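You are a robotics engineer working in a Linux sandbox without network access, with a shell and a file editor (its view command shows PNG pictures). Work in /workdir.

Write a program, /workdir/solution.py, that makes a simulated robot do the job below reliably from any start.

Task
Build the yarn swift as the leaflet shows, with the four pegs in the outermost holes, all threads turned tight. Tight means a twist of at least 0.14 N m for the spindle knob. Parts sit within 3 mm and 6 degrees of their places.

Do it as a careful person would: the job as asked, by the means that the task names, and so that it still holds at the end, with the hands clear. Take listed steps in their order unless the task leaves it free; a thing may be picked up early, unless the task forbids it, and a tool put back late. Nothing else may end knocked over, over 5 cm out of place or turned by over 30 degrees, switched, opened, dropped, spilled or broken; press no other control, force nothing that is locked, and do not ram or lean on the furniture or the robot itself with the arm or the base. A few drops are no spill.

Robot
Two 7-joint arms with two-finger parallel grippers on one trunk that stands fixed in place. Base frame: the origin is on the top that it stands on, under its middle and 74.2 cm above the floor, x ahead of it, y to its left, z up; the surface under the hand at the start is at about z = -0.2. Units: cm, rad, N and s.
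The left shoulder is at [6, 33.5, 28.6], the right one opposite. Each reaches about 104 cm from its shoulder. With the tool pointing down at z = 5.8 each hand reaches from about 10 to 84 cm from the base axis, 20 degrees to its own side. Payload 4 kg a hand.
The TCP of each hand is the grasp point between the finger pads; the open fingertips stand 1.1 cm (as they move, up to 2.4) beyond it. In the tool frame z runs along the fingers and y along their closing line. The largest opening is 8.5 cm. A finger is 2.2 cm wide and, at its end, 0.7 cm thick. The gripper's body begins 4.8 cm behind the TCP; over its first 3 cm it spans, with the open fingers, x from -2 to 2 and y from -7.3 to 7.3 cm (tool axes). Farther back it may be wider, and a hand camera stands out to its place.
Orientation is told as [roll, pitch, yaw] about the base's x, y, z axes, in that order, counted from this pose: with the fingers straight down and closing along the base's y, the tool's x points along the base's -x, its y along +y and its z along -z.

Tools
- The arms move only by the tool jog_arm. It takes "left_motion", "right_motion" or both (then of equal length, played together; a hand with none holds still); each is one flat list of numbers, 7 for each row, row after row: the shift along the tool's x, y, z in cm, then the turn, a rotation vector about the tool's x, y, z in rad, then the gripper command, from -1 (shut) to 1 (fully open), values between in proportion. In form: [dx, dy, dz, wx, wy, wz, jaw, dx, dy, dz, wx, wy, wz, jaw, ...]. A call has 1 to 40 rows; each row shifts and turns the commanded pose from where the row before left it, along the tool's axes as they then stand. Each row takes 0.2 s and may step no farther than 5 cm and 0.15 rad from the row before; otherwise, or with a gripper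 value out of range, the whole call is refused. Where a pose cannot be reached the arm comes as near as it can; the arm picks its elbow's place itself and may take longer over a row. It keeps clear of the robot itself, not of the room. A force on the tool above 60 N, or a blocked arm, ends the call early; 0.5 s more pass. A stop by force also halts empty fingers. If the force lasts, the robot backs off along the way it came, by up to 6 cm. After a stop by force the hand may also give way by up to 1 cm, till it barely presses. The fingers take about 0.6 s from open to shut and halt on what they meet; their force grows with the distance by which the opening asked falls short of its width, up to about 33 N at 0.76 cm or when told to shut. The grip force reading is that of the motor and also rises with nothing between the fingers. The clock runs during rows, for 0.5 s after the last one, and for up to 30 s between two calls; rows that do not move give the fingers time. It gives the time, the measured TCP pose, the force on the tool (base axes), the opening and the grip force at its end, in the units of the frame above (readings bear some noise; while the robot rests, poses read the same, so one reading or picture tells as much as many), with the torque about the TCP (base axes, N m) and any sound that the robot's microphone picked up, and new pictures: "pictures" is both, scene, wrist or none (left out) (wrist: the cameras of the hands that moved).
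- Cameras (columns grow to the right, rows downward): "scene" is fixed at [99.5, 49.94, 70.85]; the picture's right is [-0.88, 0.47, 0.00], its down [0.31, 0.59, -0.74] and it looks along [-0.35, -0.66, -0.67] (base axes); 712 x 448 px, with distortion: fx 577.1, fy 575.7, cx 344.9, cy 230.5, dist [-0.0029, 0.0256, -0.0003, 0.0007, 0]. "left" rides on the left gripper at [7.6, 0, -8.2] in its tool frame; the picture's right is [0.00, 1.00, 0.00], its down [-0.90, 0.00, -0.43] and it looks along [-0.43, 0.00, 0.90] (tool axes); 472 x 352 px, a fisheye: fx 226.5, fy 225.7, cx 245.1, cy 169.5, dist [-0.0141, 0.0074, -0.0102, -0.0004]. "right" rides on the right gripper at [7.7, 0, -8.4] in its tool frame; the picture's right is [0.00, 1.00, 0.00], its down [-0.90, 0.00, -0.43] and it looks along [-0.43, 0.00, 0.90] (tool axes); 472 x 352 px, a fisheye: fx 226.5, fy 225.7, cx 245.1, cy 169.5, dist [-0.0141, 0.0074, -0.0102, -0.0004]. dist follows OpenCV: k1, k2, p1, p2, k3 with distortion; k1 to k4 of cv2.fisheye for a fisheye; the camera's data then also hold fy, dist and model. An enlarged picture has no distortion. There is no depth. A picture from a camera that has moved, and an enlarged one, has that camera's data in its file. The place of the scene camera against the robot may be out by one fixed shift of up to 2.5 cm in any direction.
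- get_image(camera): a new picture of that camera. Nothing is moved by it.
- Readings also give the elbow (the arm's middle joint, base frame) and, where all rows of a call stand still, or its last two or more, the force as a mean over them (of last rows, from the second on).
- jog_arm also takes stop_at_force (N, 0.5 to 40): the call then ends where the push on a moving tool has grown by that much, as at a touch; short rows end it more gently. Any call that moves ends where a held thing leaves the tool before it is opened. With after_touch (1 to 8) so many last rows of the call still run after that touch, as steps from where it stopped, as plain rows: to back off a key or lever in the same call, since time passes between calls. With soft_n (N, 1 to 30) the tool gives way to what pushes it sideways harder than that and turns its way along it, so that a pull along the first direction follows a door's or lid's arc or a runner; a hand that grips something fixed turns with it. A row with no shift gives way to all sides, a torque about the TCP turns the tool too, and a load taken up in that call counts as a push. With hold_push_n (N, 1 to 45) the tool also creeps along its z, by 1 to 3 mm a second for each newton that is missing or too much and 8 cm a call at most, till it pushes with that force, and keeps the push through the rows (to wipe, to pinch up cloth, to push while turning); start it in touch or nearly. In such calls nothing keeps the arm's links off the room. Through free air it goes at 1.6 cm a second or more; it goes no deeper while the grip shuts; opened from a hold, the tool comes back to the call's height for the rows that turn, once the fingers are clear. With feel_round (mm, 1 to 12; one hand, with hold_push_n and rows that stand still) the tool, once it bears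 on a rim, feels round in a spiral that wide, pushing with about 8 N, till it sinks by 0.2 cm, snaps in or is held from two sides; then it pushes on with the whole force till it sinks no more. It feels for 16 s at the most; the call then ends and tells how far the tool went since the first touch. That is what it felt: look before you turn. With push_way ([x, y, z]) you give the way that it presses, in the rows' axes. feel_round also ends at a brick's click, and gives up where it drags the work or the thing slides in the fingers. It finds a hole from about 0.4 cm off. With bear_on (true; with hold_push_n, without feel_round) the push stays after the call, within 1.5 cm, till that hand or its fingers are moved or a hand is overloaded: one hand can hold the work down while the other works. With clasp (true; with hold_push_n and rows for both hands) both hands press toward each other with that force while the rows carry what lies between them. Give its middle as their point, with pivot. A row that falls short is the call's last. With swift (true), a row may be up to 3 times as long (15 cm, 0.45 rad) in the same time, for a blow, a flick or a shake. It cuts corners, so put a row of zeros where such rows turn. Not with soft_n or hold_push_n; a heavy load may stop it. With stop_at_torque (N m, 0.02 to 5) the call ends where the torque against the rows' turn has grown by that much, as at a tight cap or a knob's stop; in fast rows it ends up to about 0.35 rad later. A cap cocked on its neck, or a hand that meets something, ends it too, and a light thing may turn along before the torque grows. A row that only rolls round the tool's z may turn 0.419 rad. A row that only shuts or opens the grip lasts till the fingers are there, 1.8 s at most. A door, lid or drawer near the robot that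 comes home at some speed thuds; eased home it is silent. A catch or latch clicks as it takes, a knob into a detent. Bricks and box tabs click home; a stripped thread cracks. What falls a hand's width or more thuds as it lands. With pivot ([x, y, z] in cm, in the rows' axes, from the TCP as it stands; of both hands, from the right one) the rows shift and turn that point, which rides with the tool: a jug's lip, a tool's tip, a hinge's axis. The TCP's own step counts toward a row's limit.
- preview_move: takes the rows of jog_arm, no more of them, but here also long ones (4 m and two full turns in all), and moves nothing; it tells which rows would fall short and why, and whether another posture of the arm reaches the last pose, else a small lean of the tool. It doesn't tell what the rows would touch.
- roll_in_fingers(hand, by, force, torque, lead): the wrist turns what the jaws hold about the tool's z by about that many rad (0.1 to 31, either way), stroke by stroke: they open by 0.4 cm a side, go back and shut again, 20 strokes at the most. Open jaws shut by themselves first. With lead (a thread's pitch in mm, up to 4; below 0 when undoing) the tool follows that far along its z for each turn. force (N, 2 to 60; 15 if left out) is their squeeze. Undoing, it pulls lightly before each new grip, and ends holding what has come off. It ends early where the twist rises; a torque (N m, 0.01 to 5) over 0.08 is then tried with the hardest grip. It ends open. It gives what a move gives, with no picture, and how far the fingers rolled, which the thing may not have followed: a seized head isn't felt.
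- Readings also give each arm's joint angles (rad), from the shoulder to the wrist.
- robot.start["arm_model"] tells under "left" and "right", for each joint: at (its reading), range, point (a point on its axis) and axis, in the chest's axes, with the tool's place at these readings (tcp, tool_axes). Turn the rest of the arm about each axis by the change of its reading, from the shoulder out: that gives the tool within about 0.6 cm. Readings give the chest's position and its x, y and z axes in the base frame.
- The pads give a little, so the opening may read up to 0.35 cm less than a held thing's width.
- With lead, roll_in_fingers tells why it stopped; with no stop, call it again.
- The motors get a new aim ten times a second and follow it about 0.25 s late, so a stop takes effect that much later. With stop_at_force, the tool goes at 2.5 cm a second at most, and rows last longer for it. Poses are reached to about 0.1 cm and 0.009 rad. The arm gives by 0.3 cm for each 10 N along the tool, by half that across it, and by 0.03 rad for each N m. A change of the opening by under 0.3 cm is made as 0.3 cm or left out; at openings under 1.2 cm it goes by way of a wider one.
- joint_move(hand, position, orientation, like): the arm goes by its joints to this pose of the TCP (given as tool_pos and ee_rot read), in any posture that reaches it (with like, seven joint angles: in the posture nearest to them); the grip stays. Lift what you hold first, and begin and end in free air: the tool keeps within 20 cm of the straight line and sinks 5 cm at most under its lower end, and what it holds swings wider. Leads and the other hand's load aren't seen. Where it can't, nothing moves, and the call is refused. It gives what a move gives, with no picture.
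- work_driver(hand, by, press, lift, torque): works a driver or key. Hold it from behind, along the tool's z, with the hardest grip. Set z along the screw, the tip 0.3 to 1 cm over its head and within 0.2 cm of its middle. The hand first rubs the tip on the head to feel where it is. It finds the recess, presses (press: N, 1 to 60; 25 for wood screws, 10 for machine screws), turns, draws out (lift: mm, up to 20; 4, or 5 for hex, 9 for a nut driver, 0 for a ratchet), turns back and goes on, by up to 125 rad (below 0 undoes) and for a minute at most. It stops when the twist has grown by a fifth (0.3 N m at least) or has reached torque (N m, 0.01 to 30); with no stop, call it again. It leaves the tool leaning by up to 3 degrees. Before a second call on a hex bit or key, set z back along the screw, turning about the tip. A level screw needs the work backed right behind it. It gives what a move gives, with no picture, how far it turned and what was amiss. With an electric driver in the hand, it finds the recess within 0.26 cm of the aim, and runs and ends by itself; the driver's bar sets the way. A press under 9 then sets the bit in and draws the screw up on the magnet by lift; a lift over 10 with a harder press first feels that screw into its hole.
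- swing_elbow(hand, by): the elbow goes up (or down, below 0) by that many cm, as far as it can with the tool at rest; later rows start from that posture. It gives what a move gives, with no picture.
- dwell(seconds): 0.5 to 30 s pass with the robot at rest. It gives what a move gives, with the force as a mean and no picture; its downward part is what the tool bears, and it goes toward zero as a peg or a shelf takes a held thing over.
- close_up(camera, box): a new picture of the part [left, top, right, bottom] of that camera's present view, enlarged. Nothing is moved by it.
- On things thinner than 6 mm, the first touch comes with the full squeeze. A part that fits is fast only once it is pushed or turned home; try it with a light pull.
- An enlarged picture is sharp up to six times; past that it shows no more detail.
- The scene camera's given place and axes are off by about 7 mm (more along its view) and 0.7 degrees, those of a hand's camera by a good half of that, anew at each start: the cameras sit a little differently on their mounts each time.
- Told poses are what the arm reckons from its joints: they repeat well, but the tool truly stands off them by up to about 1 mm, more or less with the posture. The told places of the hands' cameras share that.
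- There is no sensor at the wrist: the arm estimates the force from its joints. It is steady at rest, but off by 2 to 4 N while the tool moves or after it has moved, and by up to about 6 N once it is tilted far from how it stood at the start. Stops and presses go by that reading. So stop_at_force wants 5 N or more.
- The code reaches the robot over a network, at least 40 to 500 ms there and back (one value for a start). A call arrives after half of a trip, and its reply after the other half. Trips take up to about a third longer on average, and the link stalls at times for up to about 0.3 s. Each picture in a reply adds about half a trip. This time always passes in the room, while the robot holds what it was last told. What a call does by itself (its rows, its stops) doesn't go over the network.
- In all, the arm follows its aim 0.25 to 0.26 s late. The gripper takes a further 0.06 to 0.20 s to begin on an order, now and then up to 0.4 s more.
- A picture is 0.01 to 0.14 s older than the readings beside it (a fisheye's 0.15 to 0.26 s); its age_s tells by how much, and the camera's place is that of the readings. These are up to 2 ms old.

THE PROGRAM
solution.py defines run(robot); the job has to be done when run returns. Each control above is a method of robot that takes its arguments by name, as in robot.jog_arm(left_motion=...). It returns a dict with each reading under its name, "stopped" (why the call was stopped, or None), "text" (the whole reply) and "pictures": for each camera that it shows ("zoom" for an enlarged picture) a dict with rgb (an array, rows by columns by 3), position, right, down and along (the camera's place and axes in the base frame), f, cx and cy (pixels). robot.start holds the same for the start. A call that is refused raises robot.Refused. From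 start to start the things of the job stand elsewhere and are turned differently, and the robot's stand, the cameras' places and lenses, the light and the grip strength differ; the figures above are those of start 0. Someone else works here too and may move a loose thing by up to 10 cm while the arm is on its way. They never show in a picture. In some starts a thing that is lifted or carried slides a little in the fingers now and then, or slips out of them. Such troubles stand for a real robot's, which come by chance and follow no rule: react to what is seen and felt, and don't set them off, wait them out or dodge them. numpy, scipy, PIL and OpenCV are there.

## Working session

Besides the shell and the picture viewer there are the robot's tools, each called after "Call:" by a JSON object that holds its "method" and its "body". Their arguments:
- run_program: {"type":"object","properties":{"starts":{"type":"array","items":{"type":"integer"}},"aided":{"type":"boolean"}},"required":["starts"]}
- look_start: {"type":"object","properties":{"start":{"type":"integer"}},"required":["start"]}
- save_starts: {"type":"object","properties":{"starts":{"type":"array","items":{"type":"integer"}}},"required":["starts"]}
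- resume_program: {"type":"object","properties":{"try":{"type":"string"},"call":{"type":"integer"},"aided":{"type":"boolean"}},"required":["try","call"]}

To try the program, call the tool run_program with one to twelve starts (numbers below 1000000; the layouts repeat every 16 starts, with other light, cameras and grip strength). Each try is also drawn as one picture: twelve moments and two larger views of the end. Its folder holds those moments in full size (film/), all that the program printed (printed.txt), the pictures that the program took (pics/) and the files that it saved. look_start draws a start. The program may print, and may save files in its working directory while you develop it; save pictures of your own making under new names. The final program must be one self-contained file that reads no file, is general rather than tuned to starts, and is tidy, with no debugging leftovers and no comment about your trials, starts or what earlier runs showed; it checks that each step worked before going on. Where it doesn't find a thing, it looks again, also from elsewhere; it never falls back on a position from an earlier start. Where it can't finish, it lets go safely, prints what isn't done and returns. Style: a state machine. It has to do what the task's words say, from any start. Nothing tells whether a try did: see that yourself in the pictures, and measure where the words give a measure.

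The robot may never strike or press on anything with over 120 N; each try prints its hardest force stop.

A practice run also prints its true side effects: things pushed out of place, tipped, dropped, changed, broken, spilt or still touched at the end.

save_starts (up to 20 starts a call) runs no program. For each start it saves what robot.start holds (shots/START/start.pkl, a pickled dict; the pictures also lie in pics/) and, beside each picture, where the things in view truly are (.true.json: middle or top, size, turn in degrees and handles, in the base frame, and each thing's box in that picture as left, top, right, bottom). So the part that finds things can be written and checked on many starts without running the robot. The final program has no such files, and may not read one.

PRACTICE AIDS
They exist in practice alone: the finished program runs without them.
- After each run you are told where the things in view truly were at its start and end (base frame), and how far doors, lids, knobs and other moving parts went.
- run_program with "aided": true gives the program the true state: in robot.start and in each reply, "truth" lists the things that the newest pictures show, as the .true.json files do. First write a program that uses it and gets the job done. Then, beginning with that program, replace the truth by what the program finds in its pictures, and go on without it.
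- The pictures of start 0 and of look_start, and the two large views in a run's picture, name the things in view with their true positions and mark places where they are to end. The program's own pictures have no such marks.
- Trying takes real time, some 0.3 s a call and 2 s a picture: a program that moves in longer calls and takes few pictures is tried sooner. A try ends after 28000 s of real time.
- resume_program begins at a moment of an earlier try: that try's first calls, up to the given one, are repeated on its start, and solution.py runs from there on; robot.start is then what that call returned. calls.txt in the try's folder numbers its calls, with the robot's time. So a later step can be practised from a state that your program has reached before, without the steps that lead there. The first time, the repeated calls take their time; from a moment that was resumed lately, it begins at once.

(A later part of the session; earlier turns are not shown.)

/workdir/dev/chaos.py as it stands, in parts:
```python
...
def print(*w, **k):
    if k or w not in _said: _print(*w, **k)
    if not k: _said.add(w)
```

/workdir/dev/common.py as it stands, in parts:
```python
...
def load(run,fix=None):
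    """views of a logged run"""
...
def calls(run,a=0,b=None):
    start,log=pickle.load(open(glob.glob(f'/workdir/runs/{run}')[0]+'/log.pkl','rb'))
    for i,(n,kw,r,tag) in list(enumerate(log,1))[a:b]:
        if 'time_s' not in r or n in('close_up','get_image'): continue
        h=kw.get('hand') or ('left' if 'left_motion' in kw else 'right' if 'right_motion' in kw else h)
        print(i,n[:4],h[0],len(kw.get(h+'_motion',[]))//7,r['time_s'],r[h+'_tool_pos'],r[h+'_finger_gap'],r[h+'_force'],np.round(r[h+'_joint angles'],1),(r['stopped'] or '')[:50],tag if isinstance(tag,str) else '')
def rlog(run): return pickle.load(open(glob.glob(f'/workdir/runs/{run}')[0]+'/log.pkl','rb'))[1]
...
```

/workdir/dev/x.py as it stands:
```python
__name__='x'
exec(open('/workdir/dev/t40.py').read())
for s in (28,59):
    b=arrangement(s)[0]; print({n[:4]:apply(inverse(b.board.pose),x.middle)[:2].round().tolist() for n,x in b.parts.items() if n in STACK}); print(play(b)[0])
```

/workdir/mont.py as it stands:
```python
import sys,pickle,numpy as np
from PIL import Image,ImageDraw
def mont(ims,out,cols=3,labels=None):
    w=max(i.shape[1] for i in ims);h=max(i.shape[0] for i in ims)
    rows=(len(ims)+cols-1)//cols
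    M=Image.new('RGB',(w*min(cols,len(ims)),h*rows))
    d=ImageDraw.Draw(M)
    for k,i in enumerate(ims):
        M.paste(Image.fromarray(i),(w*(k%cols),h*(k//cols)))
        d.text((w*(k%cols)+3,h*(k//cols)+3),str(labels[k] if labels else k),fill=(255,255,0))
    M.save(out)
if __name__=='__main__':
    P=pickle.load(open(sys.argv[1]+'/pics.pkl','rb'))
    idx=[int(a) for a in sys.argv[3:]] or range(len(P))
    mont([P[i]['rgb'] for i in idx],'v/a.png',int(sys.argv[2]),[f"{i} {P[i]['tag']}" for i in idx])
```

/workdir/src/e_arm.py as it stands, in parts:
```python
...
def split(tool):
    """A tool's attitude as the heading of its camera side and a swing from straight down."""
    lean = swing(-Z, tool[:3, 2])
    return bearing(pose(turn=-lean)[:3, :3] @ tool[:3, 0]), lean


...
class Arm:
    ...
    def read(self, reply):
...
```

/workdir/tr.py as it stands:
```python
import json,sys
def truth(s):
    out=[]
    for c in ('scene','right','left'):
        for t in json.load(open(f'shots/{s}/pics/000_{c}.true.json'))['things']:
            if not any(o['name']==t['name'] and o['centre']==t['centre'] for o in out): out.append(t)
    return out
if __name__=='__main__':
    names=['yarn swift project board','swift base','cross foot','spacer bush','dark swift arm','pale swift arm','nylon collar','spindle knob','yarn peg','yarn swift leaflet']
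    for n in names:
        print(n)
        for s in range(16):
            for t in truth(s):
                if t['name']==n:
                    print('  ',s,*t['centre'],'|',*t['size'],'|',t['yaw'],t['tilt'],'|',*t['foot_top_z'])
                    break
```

```bash
cd /workdir && cat > dev/t70.py <<'E'
exec(open('/workdir/dev/common.py').read())
calls('055_start421',636,665)
L=rlog('055_start421')
print(L[659][2]['text']); print(L[660][2]['text']); print(np.reshape(L[660][1]['left_motion'],(-1,7)))
print(np.reshape(L[659][1]['left_motion'],(-1,7)))
s=pickle.load(open('runs/055_start421/log.pkl','rb'))[0]
print(s['arm_model']['left']['range'], s['arm_model']['right']['range'])
E
python3 dev/t70.py
```

```text
637 jog_ l 7 1448.7 [71.56, 31.13, 20.14] 8.51 [-2.4, -0.4, 1.2] [ 0.7  1.3  1.9  1.3  1.6 -1.6 -3.1]  check peg 2
638 swin l 0 1449.6 [71.56, 31.14, 20.15] 8.51 [-2.4, -0.5, 1.3] [ 0.7  1.3  1.9  1.3  1.6 -1.6 -3.1]  check peg 2
640 jog_ l 9 1452.5 [55.57, 28.09, 18.85] 8.51 [-2.3, 0.8, 0.2] [ 1.   1.3  2.   1.9  1.7 -1.6 -2.5]  choose peg 2
641 swin l 0 1455.5 [55.61, 28.14, 18.86] 8.51 [-2.1, -0.8, -0.6] [ 1.   0.6  1.1  1.9  2.5 -0.7 -3. ]  choose peg 2
643 jog_ l 7 1457.8 [58.85, 18.66, 18.79] 8.51 [-1.9, 0.0, 0.9] [ 1.1  0.9  1.4  1.7  2.2 -1.  -3.1]  choose peg 2
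644 swin l 0 1458.7 [58.85, 18.68, 18.81] 8.51 [-1.9, 0.1, 1.0] [ 1.1  0.9  1.4  1.7  2.2 -1.  -3.1]  choose peg 2
646 jog_ l 8 1466.6 [44.48, 16.63, 19.98] 8.51 [-3.4, -1.1, -0.4] [ 1.6  0.7  1.6  2.1  2.2 -0.9 -2.7]  review peg 2
648 jog_ l 7 1468.8 [44.67, 6.65, 20.02] 8.51 [-2.6, -0.5, 0.2] [ 1.7  0.9  1.6  1.9  2.2 -1.  -2.9]  review peg 2
649 swin l 0 1470.0 [44.69, 6.63, 20.04] 8.51 [-2.0, -0.4, 0.8] [ 1.7  0.7  1.5  1.9  2.3 -0.9 -3.1]  review peg 2
651 jog_ l 17 1474.5 [67.0, 39.42, 19.96] 8.51 [-1.8, 0.5, -0.1] [ 0.6  1.   1.4  1.5  2.1 -1.1 -2.9]  review peg 2
652 swin l 0 1475.8 [66.96, 39.4, 19.99] 8.51 [-2.6, 0.5, 0.2] [ 0.6  0.8  1.2  1.5  2.3 -1.  -3.1]  review peg 2
654 jog_ l 7 1478.2 [71.78, 31.56, 20.03] 8.51 [-2.1, -0.6, 0.3] [ 0.7  1.4  2.   1.2  1.6 -1.7 -3.1]  review peg 2
655 swin l 0 1479.2 [71.77, 31.56, 20.07] 8.51 [-2.5, -0.2, 0.3] [ 0.7  1.4  1.9  1.2  1.6 -1.6 -3.1]  review peg 2
657 jog_ l 9 1482.0 [68.31, 16.22, 19.99] 8.51 [-1.7, -0.3, 0.2] [ 0.9  1.3  1.9  1.3  1.6 -1.6 -2.9]  review peg 2
658 swin l 0 1484.2 [68.34, 16.21, 20.09] 8.51 [-2.0, 0.1, 0.9] [ 0.9  0.9  1.3  1.3  2.2 -1.1 -3. ]  review peg 2
660 jog_ l 7 1486.3 [69.5, 9.82, 20.05] 8.51 [-1.7, -1.1, -0.2] [ 0.9  1.4  1.9  1.2  1.6 -1.6 -3.1]  review peg 2
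661 jog_ l 4 1487.2 [69.44, 9.88, 20.68] 8.51 [-3.1, 1.8, -0.2] [ 1.   1.3  1.9  1.2  1.6 -1.6 -3.1]  recover cross
662 jog_ l 4 1488.0 [69.42, 9.79, 21.44] 8.51 [-3.4, 0.4, -0.7] [ 1.   1.3  1.9  1.2  1.7 -1.6 -3.1]  recover cross
663 jog_ l 4 1488.8 [69.23, 9.57, 22.31] 8.51 [-2.5, -0.9, -1.2] [ 1.   1.3  1.9  1.1  1.7 -1.6 -3.1]  recover cross
664 jog_ l 4 1489.7 [69.18, 9.49, 23.0] 8.51 [-2.9, -0.1, -0.6] [ 1.   1.3  1.9  1.1  1.7 -1.6 -3.1]  recover cross
665 jog_ l 4 1490.5 [69.13, 9.38, 23.67] 8.51 [-2.1, -0.4, -0.3] [ 1.   1.3  1.9  1.1  1.7 -1.6 -3.1]  recover cross
time_s: 1486.3
left_tool_pos: [69.5, 9.82, 20.05]
left_ee_rot: [0.005, 0.347, -2.958]
left_force: [-1.7, -1.1, -0.2]
left_moment: [0.22, -0.24, 0.13]
left_finger_gap: 8.51
left_grip_force: 0.0
left_joint angles: [0.948, 1.354, 1.936, 1.166, 1.6, -1.642, -3.061]
left_elbow: [31.2, 0.3, 36.98]
left hand out of reach, approached as far as the arm can: row 4 (row 4: joint 7 at its end (1 is at the shoulder); short by 1.0 cm and 0.0 rad)
right_tool_pos: [46.01, -49.96, 35.64]
right_ee_rot: [0.002, 0.002, -2.541]
right_force: [-1.4, 2.7, 0.7]
right_moment: [-0.35, -0.22, -0.13]
right_finger_gap: 8.51
right_grip_force: 0.1
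right_joint angles: [-0.274, 0.288, 0.185, 1.361, -0.054, 1.496, 1.056]
right_elbow: [17.4, -36.81, 68.9]
left joints allow a turn about the tool's z of: [6.109, 0.0]
chest position: [-0.02, 0.0, 28.57]
chest axes: [[1.0, 0.0, 0.0], [0.0, 1.0, 0.0], [0.0, 0.0, 1.0]]
time_s: 1487.2
left_tool_pos: [69.44, 9.88, 20.68]
left_ee_rot: [0.007, 0.347, -2.958]
left_force: [-3.1, 1.8, -0.2]
left_moment: [-0.19, -0.39, -0.1]
left_finger_gap: 8.51
left_grip_force: 0.2
left_joint angles: [0.955, 1.323, 1.897, 1.161, 1.644, -1.618, -3.063]
left_elbow: [30.8, 0.4, 38.32]
left hand out of reach, approached as far as the arm can: row 1 (row 1: joint 7 at its end (1 is at the shoulder); short by 3.6 cm and 0.0 rad)
right_tool_pos: [46.01, -49.97, 35.63]
right_ee_rot: [0.002, 0.002, -2.541]
right_force: [-1.4, 2.7, 0.7]
right_moment: [-0.36, -0.22, -0.13]
right_finger_gap: 8.51
right_grip_force: 0.0
right_joint angles: [-0.274, 0.288, 0.185, 1.361, -0.052, 1.496, 1.056]
right_elbow: [17.49, -36.8, 68.91]
left joints allow a turn about the tool's z of: [6.109, 0.0]
chest position: [-0.02, 0.0, 28.57]
chest axes: [[1.0, 0.0, 0.0], [0.0, 1.0, 0.0], [0.0, 0.0, 1.0]]
[[ 1.468  0.02  -4.059  0.    -0.     0.     1.   ]
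 [ 1.468  0.02  -4.059  0.    -0.     0.     1.   ]
 [ 1.468  0.02  -4.059  0.    -0.     0.     1.   ]
 [-0.     0.    -0.     0.    -0.     0.     1.   ]]
[[ 0.     0.    -0.     0.    -0.    -0.     1.   ]
 [ 0.003  2.505  0.005  0.    -0.    -0.     1.   ]
 [ 0.003  2.505  0.004  0.    -0.    -0.     1.   ]
 [ 0.003  2.505  0.003  0.    -0.    -0.     1.   ]
 [ 0.003  2.505  0.002  0.    -0.    -0.     1.   ]
 [ 0.     0.    -0.     0.     0.     0.     1.   ]
 [ 0.     0.     0.    -0.    -0.     0.     1.   ]]
[[-3.05433, 3.05433], [-2.19911, 2.19911], [-3.05433, 3.05433], [0.03491, 2.53073], [-3.05433, 3.05433], [-2.04204, 2.04204], [-3.05433, 3.05433]] [[-3.05433, 3.05433], [-2.19911, 2.19911], [-3.05433, 3.05433], [0.03491, 2.53073], [-3.05433, 3.05433], [-2.04204, 2.04204], [-3.05433, 3.05433]]
```

```bash
cd /workdir && cat > dev/t70.py <<'E'
exec(open('/workdir/dev/common.py').read())
L=rlog('055_start421')
first=[i for i,(n,kw,r,t) in enumerate(L) if 'left_joint angles' in r and r['left_joint angles'][5]<0][0]
calls('055_start421',first-14,first+22)
E
python3 dev/t70.py
```

```text
123 jog_ l 3 277.8 [69.58, 0.33, 4.17] 2.97 [-2.4, -0.1, 0.3] [ 0.9  1.   0.5  1.4 -0.3  0.4 -0.4]  grip bush
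124 jog_ l 18 282.0 [62.72, 25.94, 13.62] 2.97 [-2.6, -2.1, -0.7] [-0.6  0.9 -0.8  1.5  0.   0.8  1.4]  align bush
126 jog_ l 7 284.4 [54.95, 23.98, 13.48] 2.97 [-1.3, -1.3, -1.8] [-0.7  0.8 -0.8  1.8 -0.   0.6  1.4]  align bush
128 jog_ l 4 286.7 [58.89, 25.02, 13.5] 2.97 [-2.2, -1.8, -0.4] [-0.6  0.8 -0.8  1.6  0.   0.7  1.4]  enter bush
129 jog_ l 2 287.7 [58.85, 24.97, 13.01] 2.97 [-1.7, -1.4, -1.0] [-0.6  0.9 -0.8  1.6  0.   0.7  1.4]  enter bush
130 jog_ l 10 290.3 [58.81, 25.04, 11.56] 2.97 [-1.5, -1.7, -1.5] [-0.6  0.9 -0.8  1.6  0.   0.7  1.4]  enter bush
132 jog_ l 25 296.6 [58.9, 24.94, 5.6] 2.97 [-1.3, 0.5, -0.3] [-0.6  1.  -0.7  1.7  0.1  0.6  1.4] stopped in row 25 (left hand): the force on the to lower bush
133 jog_ l 1 297.6 [58.9, 24.94, 5.59] 4.68 [-1.1, 0.4, -0.7] [-0.6  1.  -0.7  1.7  0.1  0.6  1.4]  lower bush
134 jog_ l 3 298.9 [58.8, 24.88, 12.87] 4.68 [-1.5, -1.1, -0.9] [-0.6  0.9 -0.8  1.6  0.   0.7  1.4]  check bush
135 jog_ l 8 301.1 [58.88, 30.55, 10.19] 8.51 [-2.5, -0.5, 0.9] [-0.7  0.7 -0.7  2.  -0.2  0.1  1.1]  check bush
137 jog_ l 7 303.4 [52.69, 22.76, 10.2] 8.51 [-2.0, -0.1, -0.3] [-0.5  0.7 -0.7  2.2 -0.2 -0.1  1. ]  check bush
139 jog_ l 8 306.2 [60.64, 29.2, 17.16] 8.51 [-2.9, -0.2, 0.2] [-0.3  0.6 -0.3  1.7 -0.1  0.7  0.8]  choose bush
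141 jog_ l 7 308.4 [54.44, 21.31, 17.15] 8.51 [-2.2, 0.0, -0.6] [-0.1  0.4 -0.3  1.9 -0.1  0.5  0.6]  choose bush
143 jog_ l 13 314.1 [58.62, -6.82, 16.72] 8.51 [-0.3, 0.6, -1.1] [ 0.4  0.8 -0.3  1.2  0.   0.8  0.6]  choose bush
145 jog_ l 7 316.3 [49.21, -10.2, 16.75] 8.51 [-1.9, -1.0, -0.7] [ 0.5  0.7 -0.3  1.5  0.   0.7  0.5]  choose bush
147 jog_ l 8 321.9 [54.53, -6.0, 6.39] 8.51 [-1.6, -0.8, -0.7] [ 0.3  0.9 -0.5  1.4  0.1  0.7  1. ]  reach dark arm
149 jog_ l 2 323.1 [54.51, -6.0, 6.41] 5.12 [-1.6, -0.8, -0.4] [ 0.3  0.9 -0.5  1.4  0.1  0.7  1. ]  grip dark arm
150 jog_ l 10 325.8 [54.56, -5.96, 3.41] 5.12 [-1.0, -0.6, -0.4] [ 0.3  1.  -0.5  1.4  0.1  0.6  1. ]  grip dark arm
151 jog_ l 1 327.5 [54.55, -5.97, 3.43] 3.53 [-1.4, -0.8, -0.2] [ 0.3  1.  -0.5  1.4  0.1  0.6  1. ]  grip dark arm
152 jog_ l 3 328.7 [54.52, -5.94, 4.0] 3.53 [-1.3, -0.4, -2.3] [ 0.3  1.  -0.5  1.4  0.1  0.7  1. ]  grip dark arm
153 jog_ l 20 333.4 [53.15, 24.15, 13.42] 3.53 [-1.6, -1.2, -1.9] [-0.2  0.5 -0.4  1.9 -0.1  0.5  0.8]  align dark arm
155 jog_ l 8 336.0 [58.88, 29.86, 13.42] 3.53 [-0.8, -1.3, -1.8] [-0.4  0.6 -0.4  1.8 -0.1  0.6  0.9]  align dark arm
157 jog_ l 3 338.1 [56.14, 27.01, 13.35] 3.53 [-2.4, 0.8, -1.3] [-0.3  0.6 -0.4  1.9 -0.1  0.5  0.9]  enter dark arm
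158 jog_ l 2 339.1 [56.07, 26.9, 12.88] 3.53 [-2.1, 0.4, -1.8] [-0.3  0.6 -0.4  1.9 -0.1  0.5  0.9]  enter dark arm
```

```bash
cd /workdir && ls runs/*/log.pkl | wc -l; ls -la runs/*/log.pkl | tail -40 | awk '{print $5,$9}'; df -h /workdir | tail -1
```

```text
118
104426027 runs/035_start70/log.pkl
104148203 runs/035_start71/log.pkl
106261351 runs/035_start72/log.pkl
107665020 runs/035_start74/log.pkl
101165628 runs/036_start105/log.pkl
97373626 runs/036_start75/log.pkl
114844794 runs/036_start76/log.pkl
106750106 runs/036_start77/log.pkl
101179970 runs/036_start80/log.pkl
123218971 runs/036_start81/log.pkl
101330019 runs/036_start87/log.pkl
101332992 runs/036_start88/log.pkl
104333882 runs/036_start90/log.pkl
103341155 runs/036_start93/log.pkl
116301575 runs/043_start200/log.pkl
99257630 runs/043_start203/log.pkl
114158610 runs/043_start204/log.pkl
97264312 runs/043_start206/log.pkl
105622165 runs/043_start900004/log.pkl
2952092 runs/045_start203/log.pkl
4135823 runs/046_start203/log.pkl
136159708 runs/047_start206/log.pkl
124628099 runs/048_start66/log.pkl
110018806 runs/048_start67/log.pkl
122880625 runs/048_start69/log.pkl
112529393 runs/048_start75/log.pkl
52215195 runs/051_start336/log.pkl
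99374270 runs/053_start402/log.pkl
100057826 runs/054_start321/log.pkl
105778172 runs/054_start402/log.pkl
99419573 runs/054_start407/log.pkl
120366234 runs/054_start408/log.pkl
119941699 runs/054_start409/log.pkl
138117594 runs/054_start410/log.pkl
163307573 runs/055_start409/log.pkl
113120031 runs/055_start410/log.pkl
199588467 runs/055_start411/log.pkl
116974196 runs/055_start418/log.pkl
127907101 runs/055_start420/log.pkl
134843567 runs/055_start421/log.pkl
/dev/vda        252G   20G   62G  25% /
```

```bash
cd /workdir && cat > dev/t70.py <<'E'
exec(open('/workdir/dev/common.py').read())
L=rlog('055_start421')
first=[i for i,(n,kw,r,t) in enumerate(L) if 'left_joint angles' in r and abs(r['left_joint angles'][4])>1.5][0]
calls('055_start421',first-8,first+40)
E
python3 dev/t70.py | cut -c1-150
cat > dev/t71.py <<'E'
import glob,pickle,numpy as np
np.set_printoptions(precision=1,suppress=True,linewidth=170)
out={}
for f in sorted(glob.glob('/workdir/runs/0[345]*/log.pkl'))[-45:]:
    s,L=pickle.load(open(f,'rb')); run=f.split('/')[-2]
    J={h:np.array([r[h+'_joint angles'] for n,kw,r,t in L if h+'_joint angles' in r and not str(t).startswith('survey')]) for h in('left','right')}
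    out[run]=[(n,{k:v for k,v in r.items() if k not in('pictures','truth')},t) for n,kw,r,t in L]
    if len(J['left']): print(run,*[f"{h[0]} j2min {J[h][:,1].min():.1f} j3 {abs(J[h][:,2]).max():.1f} j5 {abs(J[h][:,4]).max():.1f} j6min {J[h][:,5].min():.1f} j7 {abs(J[h][:,6]).max():.1f} |" for h in J])
pickle.dump(out,open('/workdir/dev/joints.pkl','wb'))
E
python3 dev/t71.py
```

```text
626 jog_ l 8 1432.8 [70.04, 40.98, 14.58] 1.37 [-1.8, 0.6, 0.5] [-0.2  0.7  0.1  1.8  1.3 -0.5 -1. ]  align peg 2
628 jog_ l 3 1434.9 [69.48, 37.03, 13.99] 1.37 [-2.8, 1.2, 1.2] [-0.1  0.7  0.1  1.9  1.2 -0.4 -0.8]  enter peg 2
629 jog_ l 2 1435.9 [69.51, 37.06, 13.52] 1.37 [-2.9, 0.3, 0.6] [-0.1  0.7  0.1  1.9  1.1 -0.4 -0.8]  enter peg 2
630 jog_ l 10 1438.6 [69.57, 37.08, 12.06] 1.37 [-3.8, 0.8, 1.1] [-0.1  0.7  0.2  1.9  1.1 -0.5 -0.7]  enter peg 2
632 jog_ l 3 1440.2 [69.57, 37.09, 11.43] 1.37 [-4.0, 0.2, 0.7] [-0.1  0.7  0.2  1.9  1.  -0.5 -0.7]  lower peg 2
633 jog_ l 1 1441.4 [69.51, 37.05, 11.45] 3.0 [-3.9, 0.1, 0.4] [-0.1  0.7  0.2  1.9  1.  -0.5 -0.7]  lower peg 2
634 jog_ l 4 1443.0 [69.52, 37.03, 20.61] 3.0 [-3.8, -0.7, 0.8] [-0.2  0.5  0.   1.9  1.6 -0.4 -1.3]  check peg 2
635 jog_ l 10 1446.1 [66.5, 39.62, 20.27] 8.51 [-2.1, -0.6, 0.5] [ 0.6  0.8  1.2  1.5  2.3 -1.  -3. ]  check peg 2
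637 jog_ l 7 1448.7 [71.56, 31.13, 20.14] 8.51 [-2.4, -0.4, 1.2] [ 0.7  1.3  1.9  1.3  1.6 -1.6 -3.1]  check peg 2
638 swin l 0 1449.6 [71.56, 31.14, 20.15] 8.51 [-2.4, -0.5, 1.3] [ 0.7  1.3  1.9  1.3  1.6 -1.6 -3.1]  check peg 2
640 jog_ l 9 1452.5 [55.57, 28.09, 18.85] 8.51 [-2.3, 0.8, 0.2] [ 1.   1.3  2.   1.9  1.7 -1.6 -2.5]  choose peg 2
641 swin l 0 1455.5 [55.61, 28.14, 18.86] 8.51 [-2.1, -0.8, -0.6] [ 1.   0.6  1.1  1.9  2.5 -0.7 -3. ]  choose peg 2
643 jog_ l 7 1457.8 [58.85, 18.66, 18.79] 8.51 [-1.9, 0.0, 0.9] [ 1.1  0.9  1.4  1.7  2.2 -1.  -3.1]  choose peg 2
644 swin l 0 1458.7 [58.85, 18.68, 18.81] 8.51 [-1.9, 0.1, 1.0] [ 1.1  0.9  1.4  1.7  2.2 -1.  -3.1]  choose peg 2
646 jog_ l 8 1466.6 [44.48, 16.63, 19.98] 8.51 [-3.4, -1.1, -0.4] [ 1.6  0.7  1.6  2.1  2.2 -0.9 -2.7]  review peg 2
648 jog_ l 7 1468.8 [44.67, 6.65, 20.02] 8.51 [-2.6, -0.5, 0.2] [ 1.7  0.9  1.6  1.9  2.2 -1.  -2.9]  review peg 2
649 swin l 0 1470.0 [44.69, 6.63, 20.04] 8.51 [-2.0, -0.4, 0.8] [ 1.7  0.7  1.5  1.9  2.3 -0.9 -3.1]  review peg 2
651 jog_ l 17 1474.5 [67.0, 39.42, 19.96] 8.51 [-1.8, 0.5, -0.1] [ 0.6  1.   1.4  1.5  2.1 -1.1 -2.9]  review peg 2
652 swin l 0 1475.8 [66.96, 39.4, 19.99] 8.51 [-2.6, 0.5, 0.2] [ 0.6  0.8  1.2  1.5  2.3 -1.  -3.1]  review peg 2
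654 jog_ l 7 1478.2 [71.78, 31.56, 20.03] 8.51 [-2.1, -0.6, 0.3] [ 0.7  1.4  2.   1.2  1.6 -1.7 -3.1]  review peg 2
655 swin l 0 1479.2 [71.77, 31.56, 20.07] 8.51 [-2.5, -0.2, 0.3] [ 0.7  1.4  1.9  1.2  1.6 -1.6 -3.1]  review peg 2
657 jog_ l 9 1482.0 [68.31, 16.22, 19.99] 8.51 [-1.7, -0.3, 0.2] [ 0.9  1.3  1.9  1.3  1.6 -1.6 -2.9]  review peg 2
658 swin l 0 1484.2 [68.34, 16.21, 20.09] 8.51 [-2.0, 0.1, 0.9] [ 0.9  0.9  1.3  1.3  2.2 -1.1 -3. ]  review peg 2
660 jog_ l 7 1486.3 [69.5, 9.82, 20.05] 8.51 [-1.7, -1.1, -0.2] [ 0.9  1.4  1.9  1.2  1.6 -1.6 -3.1]  review peg 2
661 jog_ l 4 1487.2 [69.44, 9.88, 20.68] 8.51 [-3.1, 1.8, -0.2] [ 1.   1.3  1.9  1.2  1.6 -1.6 -3.1]  recover cross
662 jog_ l 4 1488.0 [69.42, 9.79, 21.44] 8.51 [-3.4, 0.4, -0.7] [ 1.   1.3  1.9  1.2  1.7 -1.6 -3.1]  recover cross
663 jog_ l 4 1488.8 [69.23, 9.57, 22.31] 8.51 [-2.5, -0.9, -1.2] [ 1.   1.3  1.9  1.1  1.7 -1.6 -3.1]  recover cross
664 jog_ l 4 1489.7 [69.18, 9.49, 23.0] 8.51 [-2.9, -0.1, -0.6] [ 1.   1.3  1.9  1.1  1.7 -1.6 -3.1]  recover cross
665 jog_ l 4 1490.5 [69.13, 9.38, 23.67] 8.51 [-2.1, -0.4, -0.3] [ 1.   1.3  1.9  1.1  1.7 -1.6 -3.1]  recover cross
666 jog_ l 4 1491.3 [69.1, 9.38, 24.27] 8.51 [-2.2, -0.7, 0.2] [ 0.9  1.3  1.9  1.1  1.7 -1.7 -3.1]  recover cross
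667 jog_ l 3 1492.2 [68.94, 9.19, 24.88] 8.51 [-2.0, -0.9, 0.7] [ 0.9  1.3  1.9  1.1  1.7 -1.7 -3.1]  recover cross
668 jog_ l 3 1493.0 [68.88, 9.15, 25.48] 8.51 [-1.1, -0.7, -0.2] [ 0.9  1.3  1.9  1.1  1.7 -1.7 -3.1]  recover cross
669 jog_ l 3 1493.9 [68.78, 9.08, 25.99] 8.51 [-1.9, -0.6, -0.3] [ 0.9  1.2  1.9  1.1  1.7 -1.7 -3.1]  recover cross
670 jog_ l 3 1494.7 [68.76, 9.07, 26.52] 8.51 [-2.5, -0.1, 0.2] [ 0.9  1.2  1.9  1.1  1.7 -1.7 -3.1]  recover cross
671 jog_ l 3 1495.5 [68.65, 8.96, 27.04] 8.51 [-2.9, 0.5, 0.4] [ 0.9  1.2  2.   1.   1.7 -1.7 -3.1]  recover cross
672 jog_ l 3 1496.4 [68.64, 8.93, 27.46] 8.51 [-3.3, -1.0, -1.4] [ 0.9  1.2  2.   1.   1.7 -1.7 -3.1]  recover cross
673 jog_ l 3 1497.3 [68.51, 8.8, 27.97] 8.51 [-3.5, 0.4, -0.1] [ 0.9  1.2  2.   1.   1.7 -1.7 -3.1]  recover cross
035_start65 l j2min 0.1 j3 0.9 j5 0.7 j6min -0.1 j7 2.0 | r j2min 0.2 j3 1.0 j5 0.7 j6min -0.2 j7 1.6 |
035_start66 l j2min 0.2 j3 0.9 j5 0.6 j6min 0.3 j7 2.0 | r j2min 0.3 j3 0.8 j5 0.4 j6min -0.5 j7 1.7 |
035_start67 l j2min 0.2 j3 0.8 j5 0.7 j6min -0.1 j7 2.1 | r j2min 0.3 j3 0.9 j5 0.5 j6min -0.1 j7 1.7 |
035_start68 l j2min 0.0 j3 0.8 j5 0.6 j6min -0.1 j7 2.0 | r j2min 0.3 j3 0.7 j5 0.3 j6min 0.3 j7 1.7 |
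035_start69 l j2min 0.1 j3 1.3 j5 0.8 j6min -0.1 j7 2.1 | r j2min 0.3 j3 0.9 j5 0.4 j6min 0.4 j7 1.8 |
035_start70 l j2min 0.1 j3 0.8 j5 0.6 j6min 0.3 j7 2.1 | r j2min 0.2 j3 0.7 j5 0.5 j6min -0.2 j7 1.8 |
035_start71 l j2min 0.1 j3 0.9 j5 0.4 j6min -0.1 j7 1.2 | r j2min 0.2 j3 0.7 j5 0.6 j6min 0.4 j7 2.3 |
035_start72 l j2min 0.2 j3 0.9 j5 0.8 j6min -0.6 j7 2.2 | r j2min 0.3 j3 0.6 j5 0.5 j6min -0.1 j7 1.5 |
035_start74 l j2min 0.2 j3 1.2 j5 0.7 j6min 0.3 j7 2.1 | r j2min 0.2 j3 1.1 j5 1.2 j6min -0.4 j7 2.1 |
036_start105 l j2min 0.2 j3 0.9 j5 0.7 j6min -0.2 j7 2.3 | r j2min -0.2 j3 2.1 j5 1.3 j6min -0.2 j7 2.0 |
036_start75 l j2min 0.1 j3 1.3 j5 0.5 j6min 0.2 j7 1.3 | r j2min 0.2 j3 0.6 j5 0.6 j6min 0.1 j7 2.3 |
036_start76 l j2min 0.0 j3 1.3 j5 1.0 j6min -0.3 j7 2.0 | r j2min 0.3 j3 0.5 j5 0.3 j6min 0.4 j7 1.4 |
036_start77 l j2min 0.2 j3 0.7 j5 0.6 j6min 0.3 j7 2.1 | r j2min 0.2 j3 0.6 j5 1.0 j6min -0.7 j7 1.7 |
036_start80 l j2min 0.1 j3 1.0 j5 0.5 j6min -0.0 j7 1.5 | r j2min 0.1 j3 0.9 j5 0.8 j6min -0.2 j7 2.3 |
036_start81 l j2min 0.2 j3 0.8 j5 0.7 j6min 0.3 j7 2.1 | r j2min 0.2 j3 0.8 j5 0.7 j6min -0.2 j7 1.6 |
036_start87 l j2min 0.1 j3 1.3 j5 0.5 j6min 0.3 j7 1.3 | r j2min 0.2 j3 0.9 j5 0.6 j6min 0.4 j7 2.2 |
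036_start88 l j2min 0.2 j3 0.8 j5 0.6 j6min 0.3 j7 2.1 | r j2min 0.3 j3 0.6 j5 0.4 j6min -0.1 j7 1.5 |
036_start90 l j2min 0.2 j3 0.7 j5 0.8 j6min -0.0 j7 2.0 | r j2min 0.2 j3 0.9 j5 0.9 j6min -0.2 j7 2.0 |
036_start93 l j2min 0.2 j3 0.7 j5 0.6 j6min 0.3 j7 2.0 | r j2min 0.2 j3 0.7 j5 1.0 j6min -0.7 j7 1.7 |
043_start200 l j2min 0.2 j3 0.9 j5 0.8 j6min 0.3 j7 2.2 | r j2min 0.3 j3 0.7 j5 0.4 j6min -0.1 j7 1.4 |
043_start203 l j2min 0.0 j3 1.2 j5 0.6 j6min -0.1 j7 1.7 | r j2min 0.2 j3 0.6 j5 0.5 j6min 0.3 j7 2.2 |
043_start204 l j2min 0.0 j3 1.2 j5 0.7 j6min -0.2 j7 2.1 | r j2min 0.3 j3 0.9 j5 0.4 j6min 0.4 j7 1.3 |
043_start206 l j2min 0.2 j3 1.0 j5 0.8 j6min 0.4 j7 1.3 | r j2min 0.2 j3 0.8 j5 0.6 j6min -0.2 j7 2.2 |
043_start900004 l j2min 0.0 j3 0.8 j5 0.6 j6min -0.2 j7 2.1 | r j2min 0.3 j3 0.7 j5 0.4 j6min 0.3 j7 1.7 |
045_start203 l j2min 0.3 j3 0.3 j5 0.1 j6min 1.5 j7 1.1 | r j2min 1.0 j3 0.3 j5 0.3 j6min 1.3 j7 1.4 |
046_start203 l j2min 0.3 j3 0.3 j5 0.1 j6min 1.5 j7 1.1 | r j2min 1.0 j3 0.4 j5 0.3 j6min 1.3 j7 1.4 |
047_start206 l j2min -0.1 j3 0.6 j5 1.2 j6min 0.3 j7 1.3 | r j2min -0.2 j3 0.9 j5 1.5 j6min -0.5 j7 2.3 |
048_start66 l j2min 0.2 j3 1.6 j5 1.5 j6min 0.3 j7 2.6 | r j2min 0.2 j3 0.8 j5 1.6 j6min -0.5 j7 2.4 |
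048_start67 l j2min 0.2 j3 1.2 j5 1.6 j6min -0.2 j7 2.1 | r j2min 0.2 j3 1.0 j5 1.5 j6min -0.1 j7 2.5 |
048_start69 l j2min -0.1 j3 2.7 j5 1.6 j6min -0.2 j7 3.1 | r j2min 0.1 j3 1.1 j5 1.4 j6min 0.4 j7 2.6 |
048_start75 l j2min 0.0 j3 1.2 j5 1.5 j6min 0.2 j7 2.0 | r j2min 0.2 j3 0.9 j5 1.5 j6min 0.1 j7 2.5 |
051_start336 l j2min 0.3 j3 0.3 j5 0.1 j6min 1.5 j7 0.9 | r j2min 0.1 j3 0.7 j5 0.3 j6min -0.1 j7 1.2 |
053_start402 l j2min 0.2 j3 0.8 j5 0.7 j6min 0.3 j7 2.1 | r j2min 0.3 j3 0.7 j5 0.3 j6min -0.5 j7 1.5 |
054_start321 l j2min 0.1 j3 1.2 j5 0.5 j6min 0.3 j7 1.6 | r j2min 0.2 j3 0.8 j5 0.7 j6min -0.2 j7 2.3 |
054_start402 l j2min 0.2 j3 0.8 j5 0.6 j6min 0.3 j7 2.1 | r j2min 0.3 j3 0.7 j5 0.5 j6min -0.4 j7 1.8 |
054_start407 l j2min 0.1 j3 1.0 j5 0.3 j6min 0.3 j7 1.5 | r j2min 0.2 j3 0.6 j5 0.6 j6min 0.4 j7 2.2 |
054_start408 l j2min 0.2 j3 0.9 j5 0.8 j6min 0.3 j7 2.2 | r j2min 0.3 j3 0.7 j5 0.4 j6min -0.1 j7 1.4 |
054_start409 l j2min 0.1 j3 1.2 j5 0.8 j6min 0.4 j7 2.1 | r j2min 0.3 j3 0.9 j5 0.4 j6min -0.2 j7 1.9 |
054_start410 l j2min 0.3 j3 0.7 j5 0.6 j6min 0.3 j7 2.2 | r j2min 0.2 j3 1.0 j5 0.7 j6min -0.5 j7 1.4 |
055_start409 l j2min 0.2 j3 1.6 j5 0.7 j6min 0.3 j7 2.4 | r j2min 0.2 j3 1.3 j5 0.8 j6min -0.2 j7 2.3 |
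055_start410 l j2min 0.3 j3 1.0 j5 0.6 j6min 0.3 j7 2.2 | r j2min 0.2 j3 1.1 j5 1.2 j6min -0.2 j7 2.0 |
055_start411 l j2min -0.0 j3 1.1 j5 1.3 j6min -0.1 j7 2.2 | r j2min -0.1 j3 0.5 j5 0.5 j6min 0.3 j7 2.2 |
055_start418 l j2min 0.2 j3 0.8 j5 0.8 j6min -0.0 j7 2.0 | r j2min 0.3 j3 0.9 j5 1.0 j6min -0.6 j7 1.9 |
055_start420 l j2min 0.0 j3 1.4 j5 1.0 j6min -0.3 j7 2.5 | r j2min 0.3 j3 1.0 j5 0.7 j6min 0.3 j7 1.7 |
055_start421 l j2min 0.1 j3 2.0 j5 2.5 j6min -1.7 j7 3.1 | r j2min 0.3 j3 0.9 j5 0.5 j6min 0.4 j7 1.9 |
```

```bash
cd /workdir && cat build.sh dev/tail.py dev/snap.py dev/x9.py; ls dev | tr '\n' ' '; sed -n '633,637p;659,662p' runs/055_start421/calls.txt | cut -c1-200
```

```text
#!/bin/bash
# build.sh            final file
# build.sh dev [x.py] with logging (and an experiment that replaces run)
cd /workdir
cat src/*.py > solution.py
if [ "$1" = dev ]; then shift; cat "$@" dev/tail.py >> solution.py; else sed -i '/# dev$/d' solution.py; fi
python3 -m py_compile solution.py && wc -l solution.py


# ---- dev only
import pickle as _pk, time as _tm, traceback as _tb
np.set_printoptions(precision=3, suppress=True, linewidth=200)
class _Logged:
    def __init__(s, robot):
        s._r = robot; s.start = robot.start; s.Refused = robot.Refused; s.log = []; s.tag=''
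    def __getstate__(s): return {}
    def __setstate__(s, d): pass
    def __getattr__(s, name):
        if name.startswith('_'): raise AttributeError(name)
        f = getattr(s._r, name)
        def call(**kw):
            r = f(**kw); s.log.append((name, kw, r, s.tag)); return r
        return call
def snapshot(j):
    b=j.bench; p=j.plan
    return b and dict(name=j.name,board=b.board.pose,scale=b.scale,parts={n:x.pose.copy() for n,x in b.parts.items()},fitted=list(b.fitted),active=j.crew.active.side,
        arms={a.side:{k:getattr(a,k) for k in('fix','aim','tool','gap','opening','roll','joints')} for a in j.crew.arms},
        plan=p and dict(vars(p),arm=p.arm.side),load=j.arm.load and j.arm.load.pose,goal=j.goal,drift=j.drift)
_S = {}
_run = run
def run(robot):
    L = _Logged(robot); t = _tm.time()
    try: _run(L)
    finally:
        _pk.dump(_S, open('snap.pkl', 'wb'))
        _pk.dump((L.start, L.log), open('log.pkl', 'wb'))
        print('real', round(_tm.time() - t), 'cpu', round(_tm.process_time()), 'calls', len(L.log), 'from', round(t) % 10000)
"""python3 dev/snap.py RUN...: replays a logged run with its own solution.py and saves the job's state before each step"""
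import sys,pickle,os,glob,numpy as np
class Replay:
    class Refused(Exception): pass
    def __init__(s,start,log,i=0): s.start,s.all,s.log=start,log,log[:i]
    def __getattr__(s,name):
        def call(**kw):
            e=s.all[len(s.log)]; assert e[0]==name,(len(s.log),e[0],name); s.log.append(e); return e[2]
        return call
def snapshot(j):
    b=j.bench; p=j.plan
    return b and dict(name=j.name,board=b.board.pose,scale=b.scale,parts={n:x.pose.copy() for n,x in b.parts.items()},fitted=list(b.fitted),active=j.crew.active.side,
        arms={a.side:{k:getattr(a,k) for k in('fix','aim','tool','gap','opening','roll','joints')} for a in j.crew.arms},
        plan=p and dict(vars(p),arm=p.arm.side),load=j.arm.load and j.arm.load.pose,goal=j.goal,drift=j.drift)
if __name__=='__main__':
  for run in sys.argv[1:]:
    d='/workdir/runs/'+run; g={'__name__':'__main__'}; exec(open(d+'/solution.py').read(),g); R=Replay(*pickle.load(open(d+'/log.pkl','rb'))); S={}
    g['note']=lambda *w:isinstance(w[0],str) and w[0]=='==' and S.update({w[1]:(w[2],snapshot(j))})
    j=g['Job'](R); j.run(); pickle.dump(S,open(d+'/snap.pkl','wb'))

class Job(Job):
    dropped = False
    def align(self):
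        if self.name != 'peg 2' or self.dropped: return super().align()
        self.dropped = True; b = self.bench; arm = self.arm
        k = int(abs(self.robot.start['left_tool_pos'][0]) * 100) % 4
        x, y, z = [(30.5, 1, 3), (20, 3.5, 10), (29.5, -2, 4), (8, -4, 10)][k]
        goal = pose(apply(b.board.pose, np.array([x, y, z]) * b.scale), (pose(turn=0.3 * b.board.pose[:3, 0]) @ self.held.pose)[:3, :3])
        self.crew.travel(arm, goal @ inverse(arm.load.pose)); arm.move(opening=5); arm.go(shifted(arm.aim, 8 * Z)); arm.move(opening=0)
        raise Setback(f'let go on purpose {k}')
brief.sh cal.pkl chaos.py cols.pkl common.py conf.pkl e1.py e2.py e3.py e4.py e5.py e6.py e7.py e8.py e9.py ed.py f1.pkl f2.pkl firsts.pkl joints.pkl lib0.py lib1.py mock.py notch.pkl res.sh resume.py snap.py st.py t1.py t10.py t11.py t12.py t13.py t14.py t15.py t16.py t17.py t18.py t19.py t2.py t20.py t21.py t22.py t23.py t24.py t25.py t26.py t27.py t28.py t29.py t3.py t30.py t31.py t32.py t33.py t34.py t35.py t36.py t37.py t38.py t39.py t4.py t40.py t41.py t42.py t43.py t44.py t45.py t46.py t47.py t48.py t49.py t5.py t50.py t51.py t52.py t53.py t54.py t55.py t56.py t57.py t58.py t59.py t6.py t60.py t61.py t62.py t63.py t64.py t65.py t66.py t7.py t70.py t71.py t8.py t9.py tail.py tl.py x.py x1.py x2.py x3.py x4.py x5.py x9.py 633 1441.4 s jog_arm
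634 1443.0 s jog_arm
635 1446.1 s jog_arm
636 1446.2 s close_up
637 1448.7 s jog_arm
659 1484.3 s close_up
660 1486.3 s jog_arm
661 1487.2 s jog_arm
662 1488.0 s jog_arm
```

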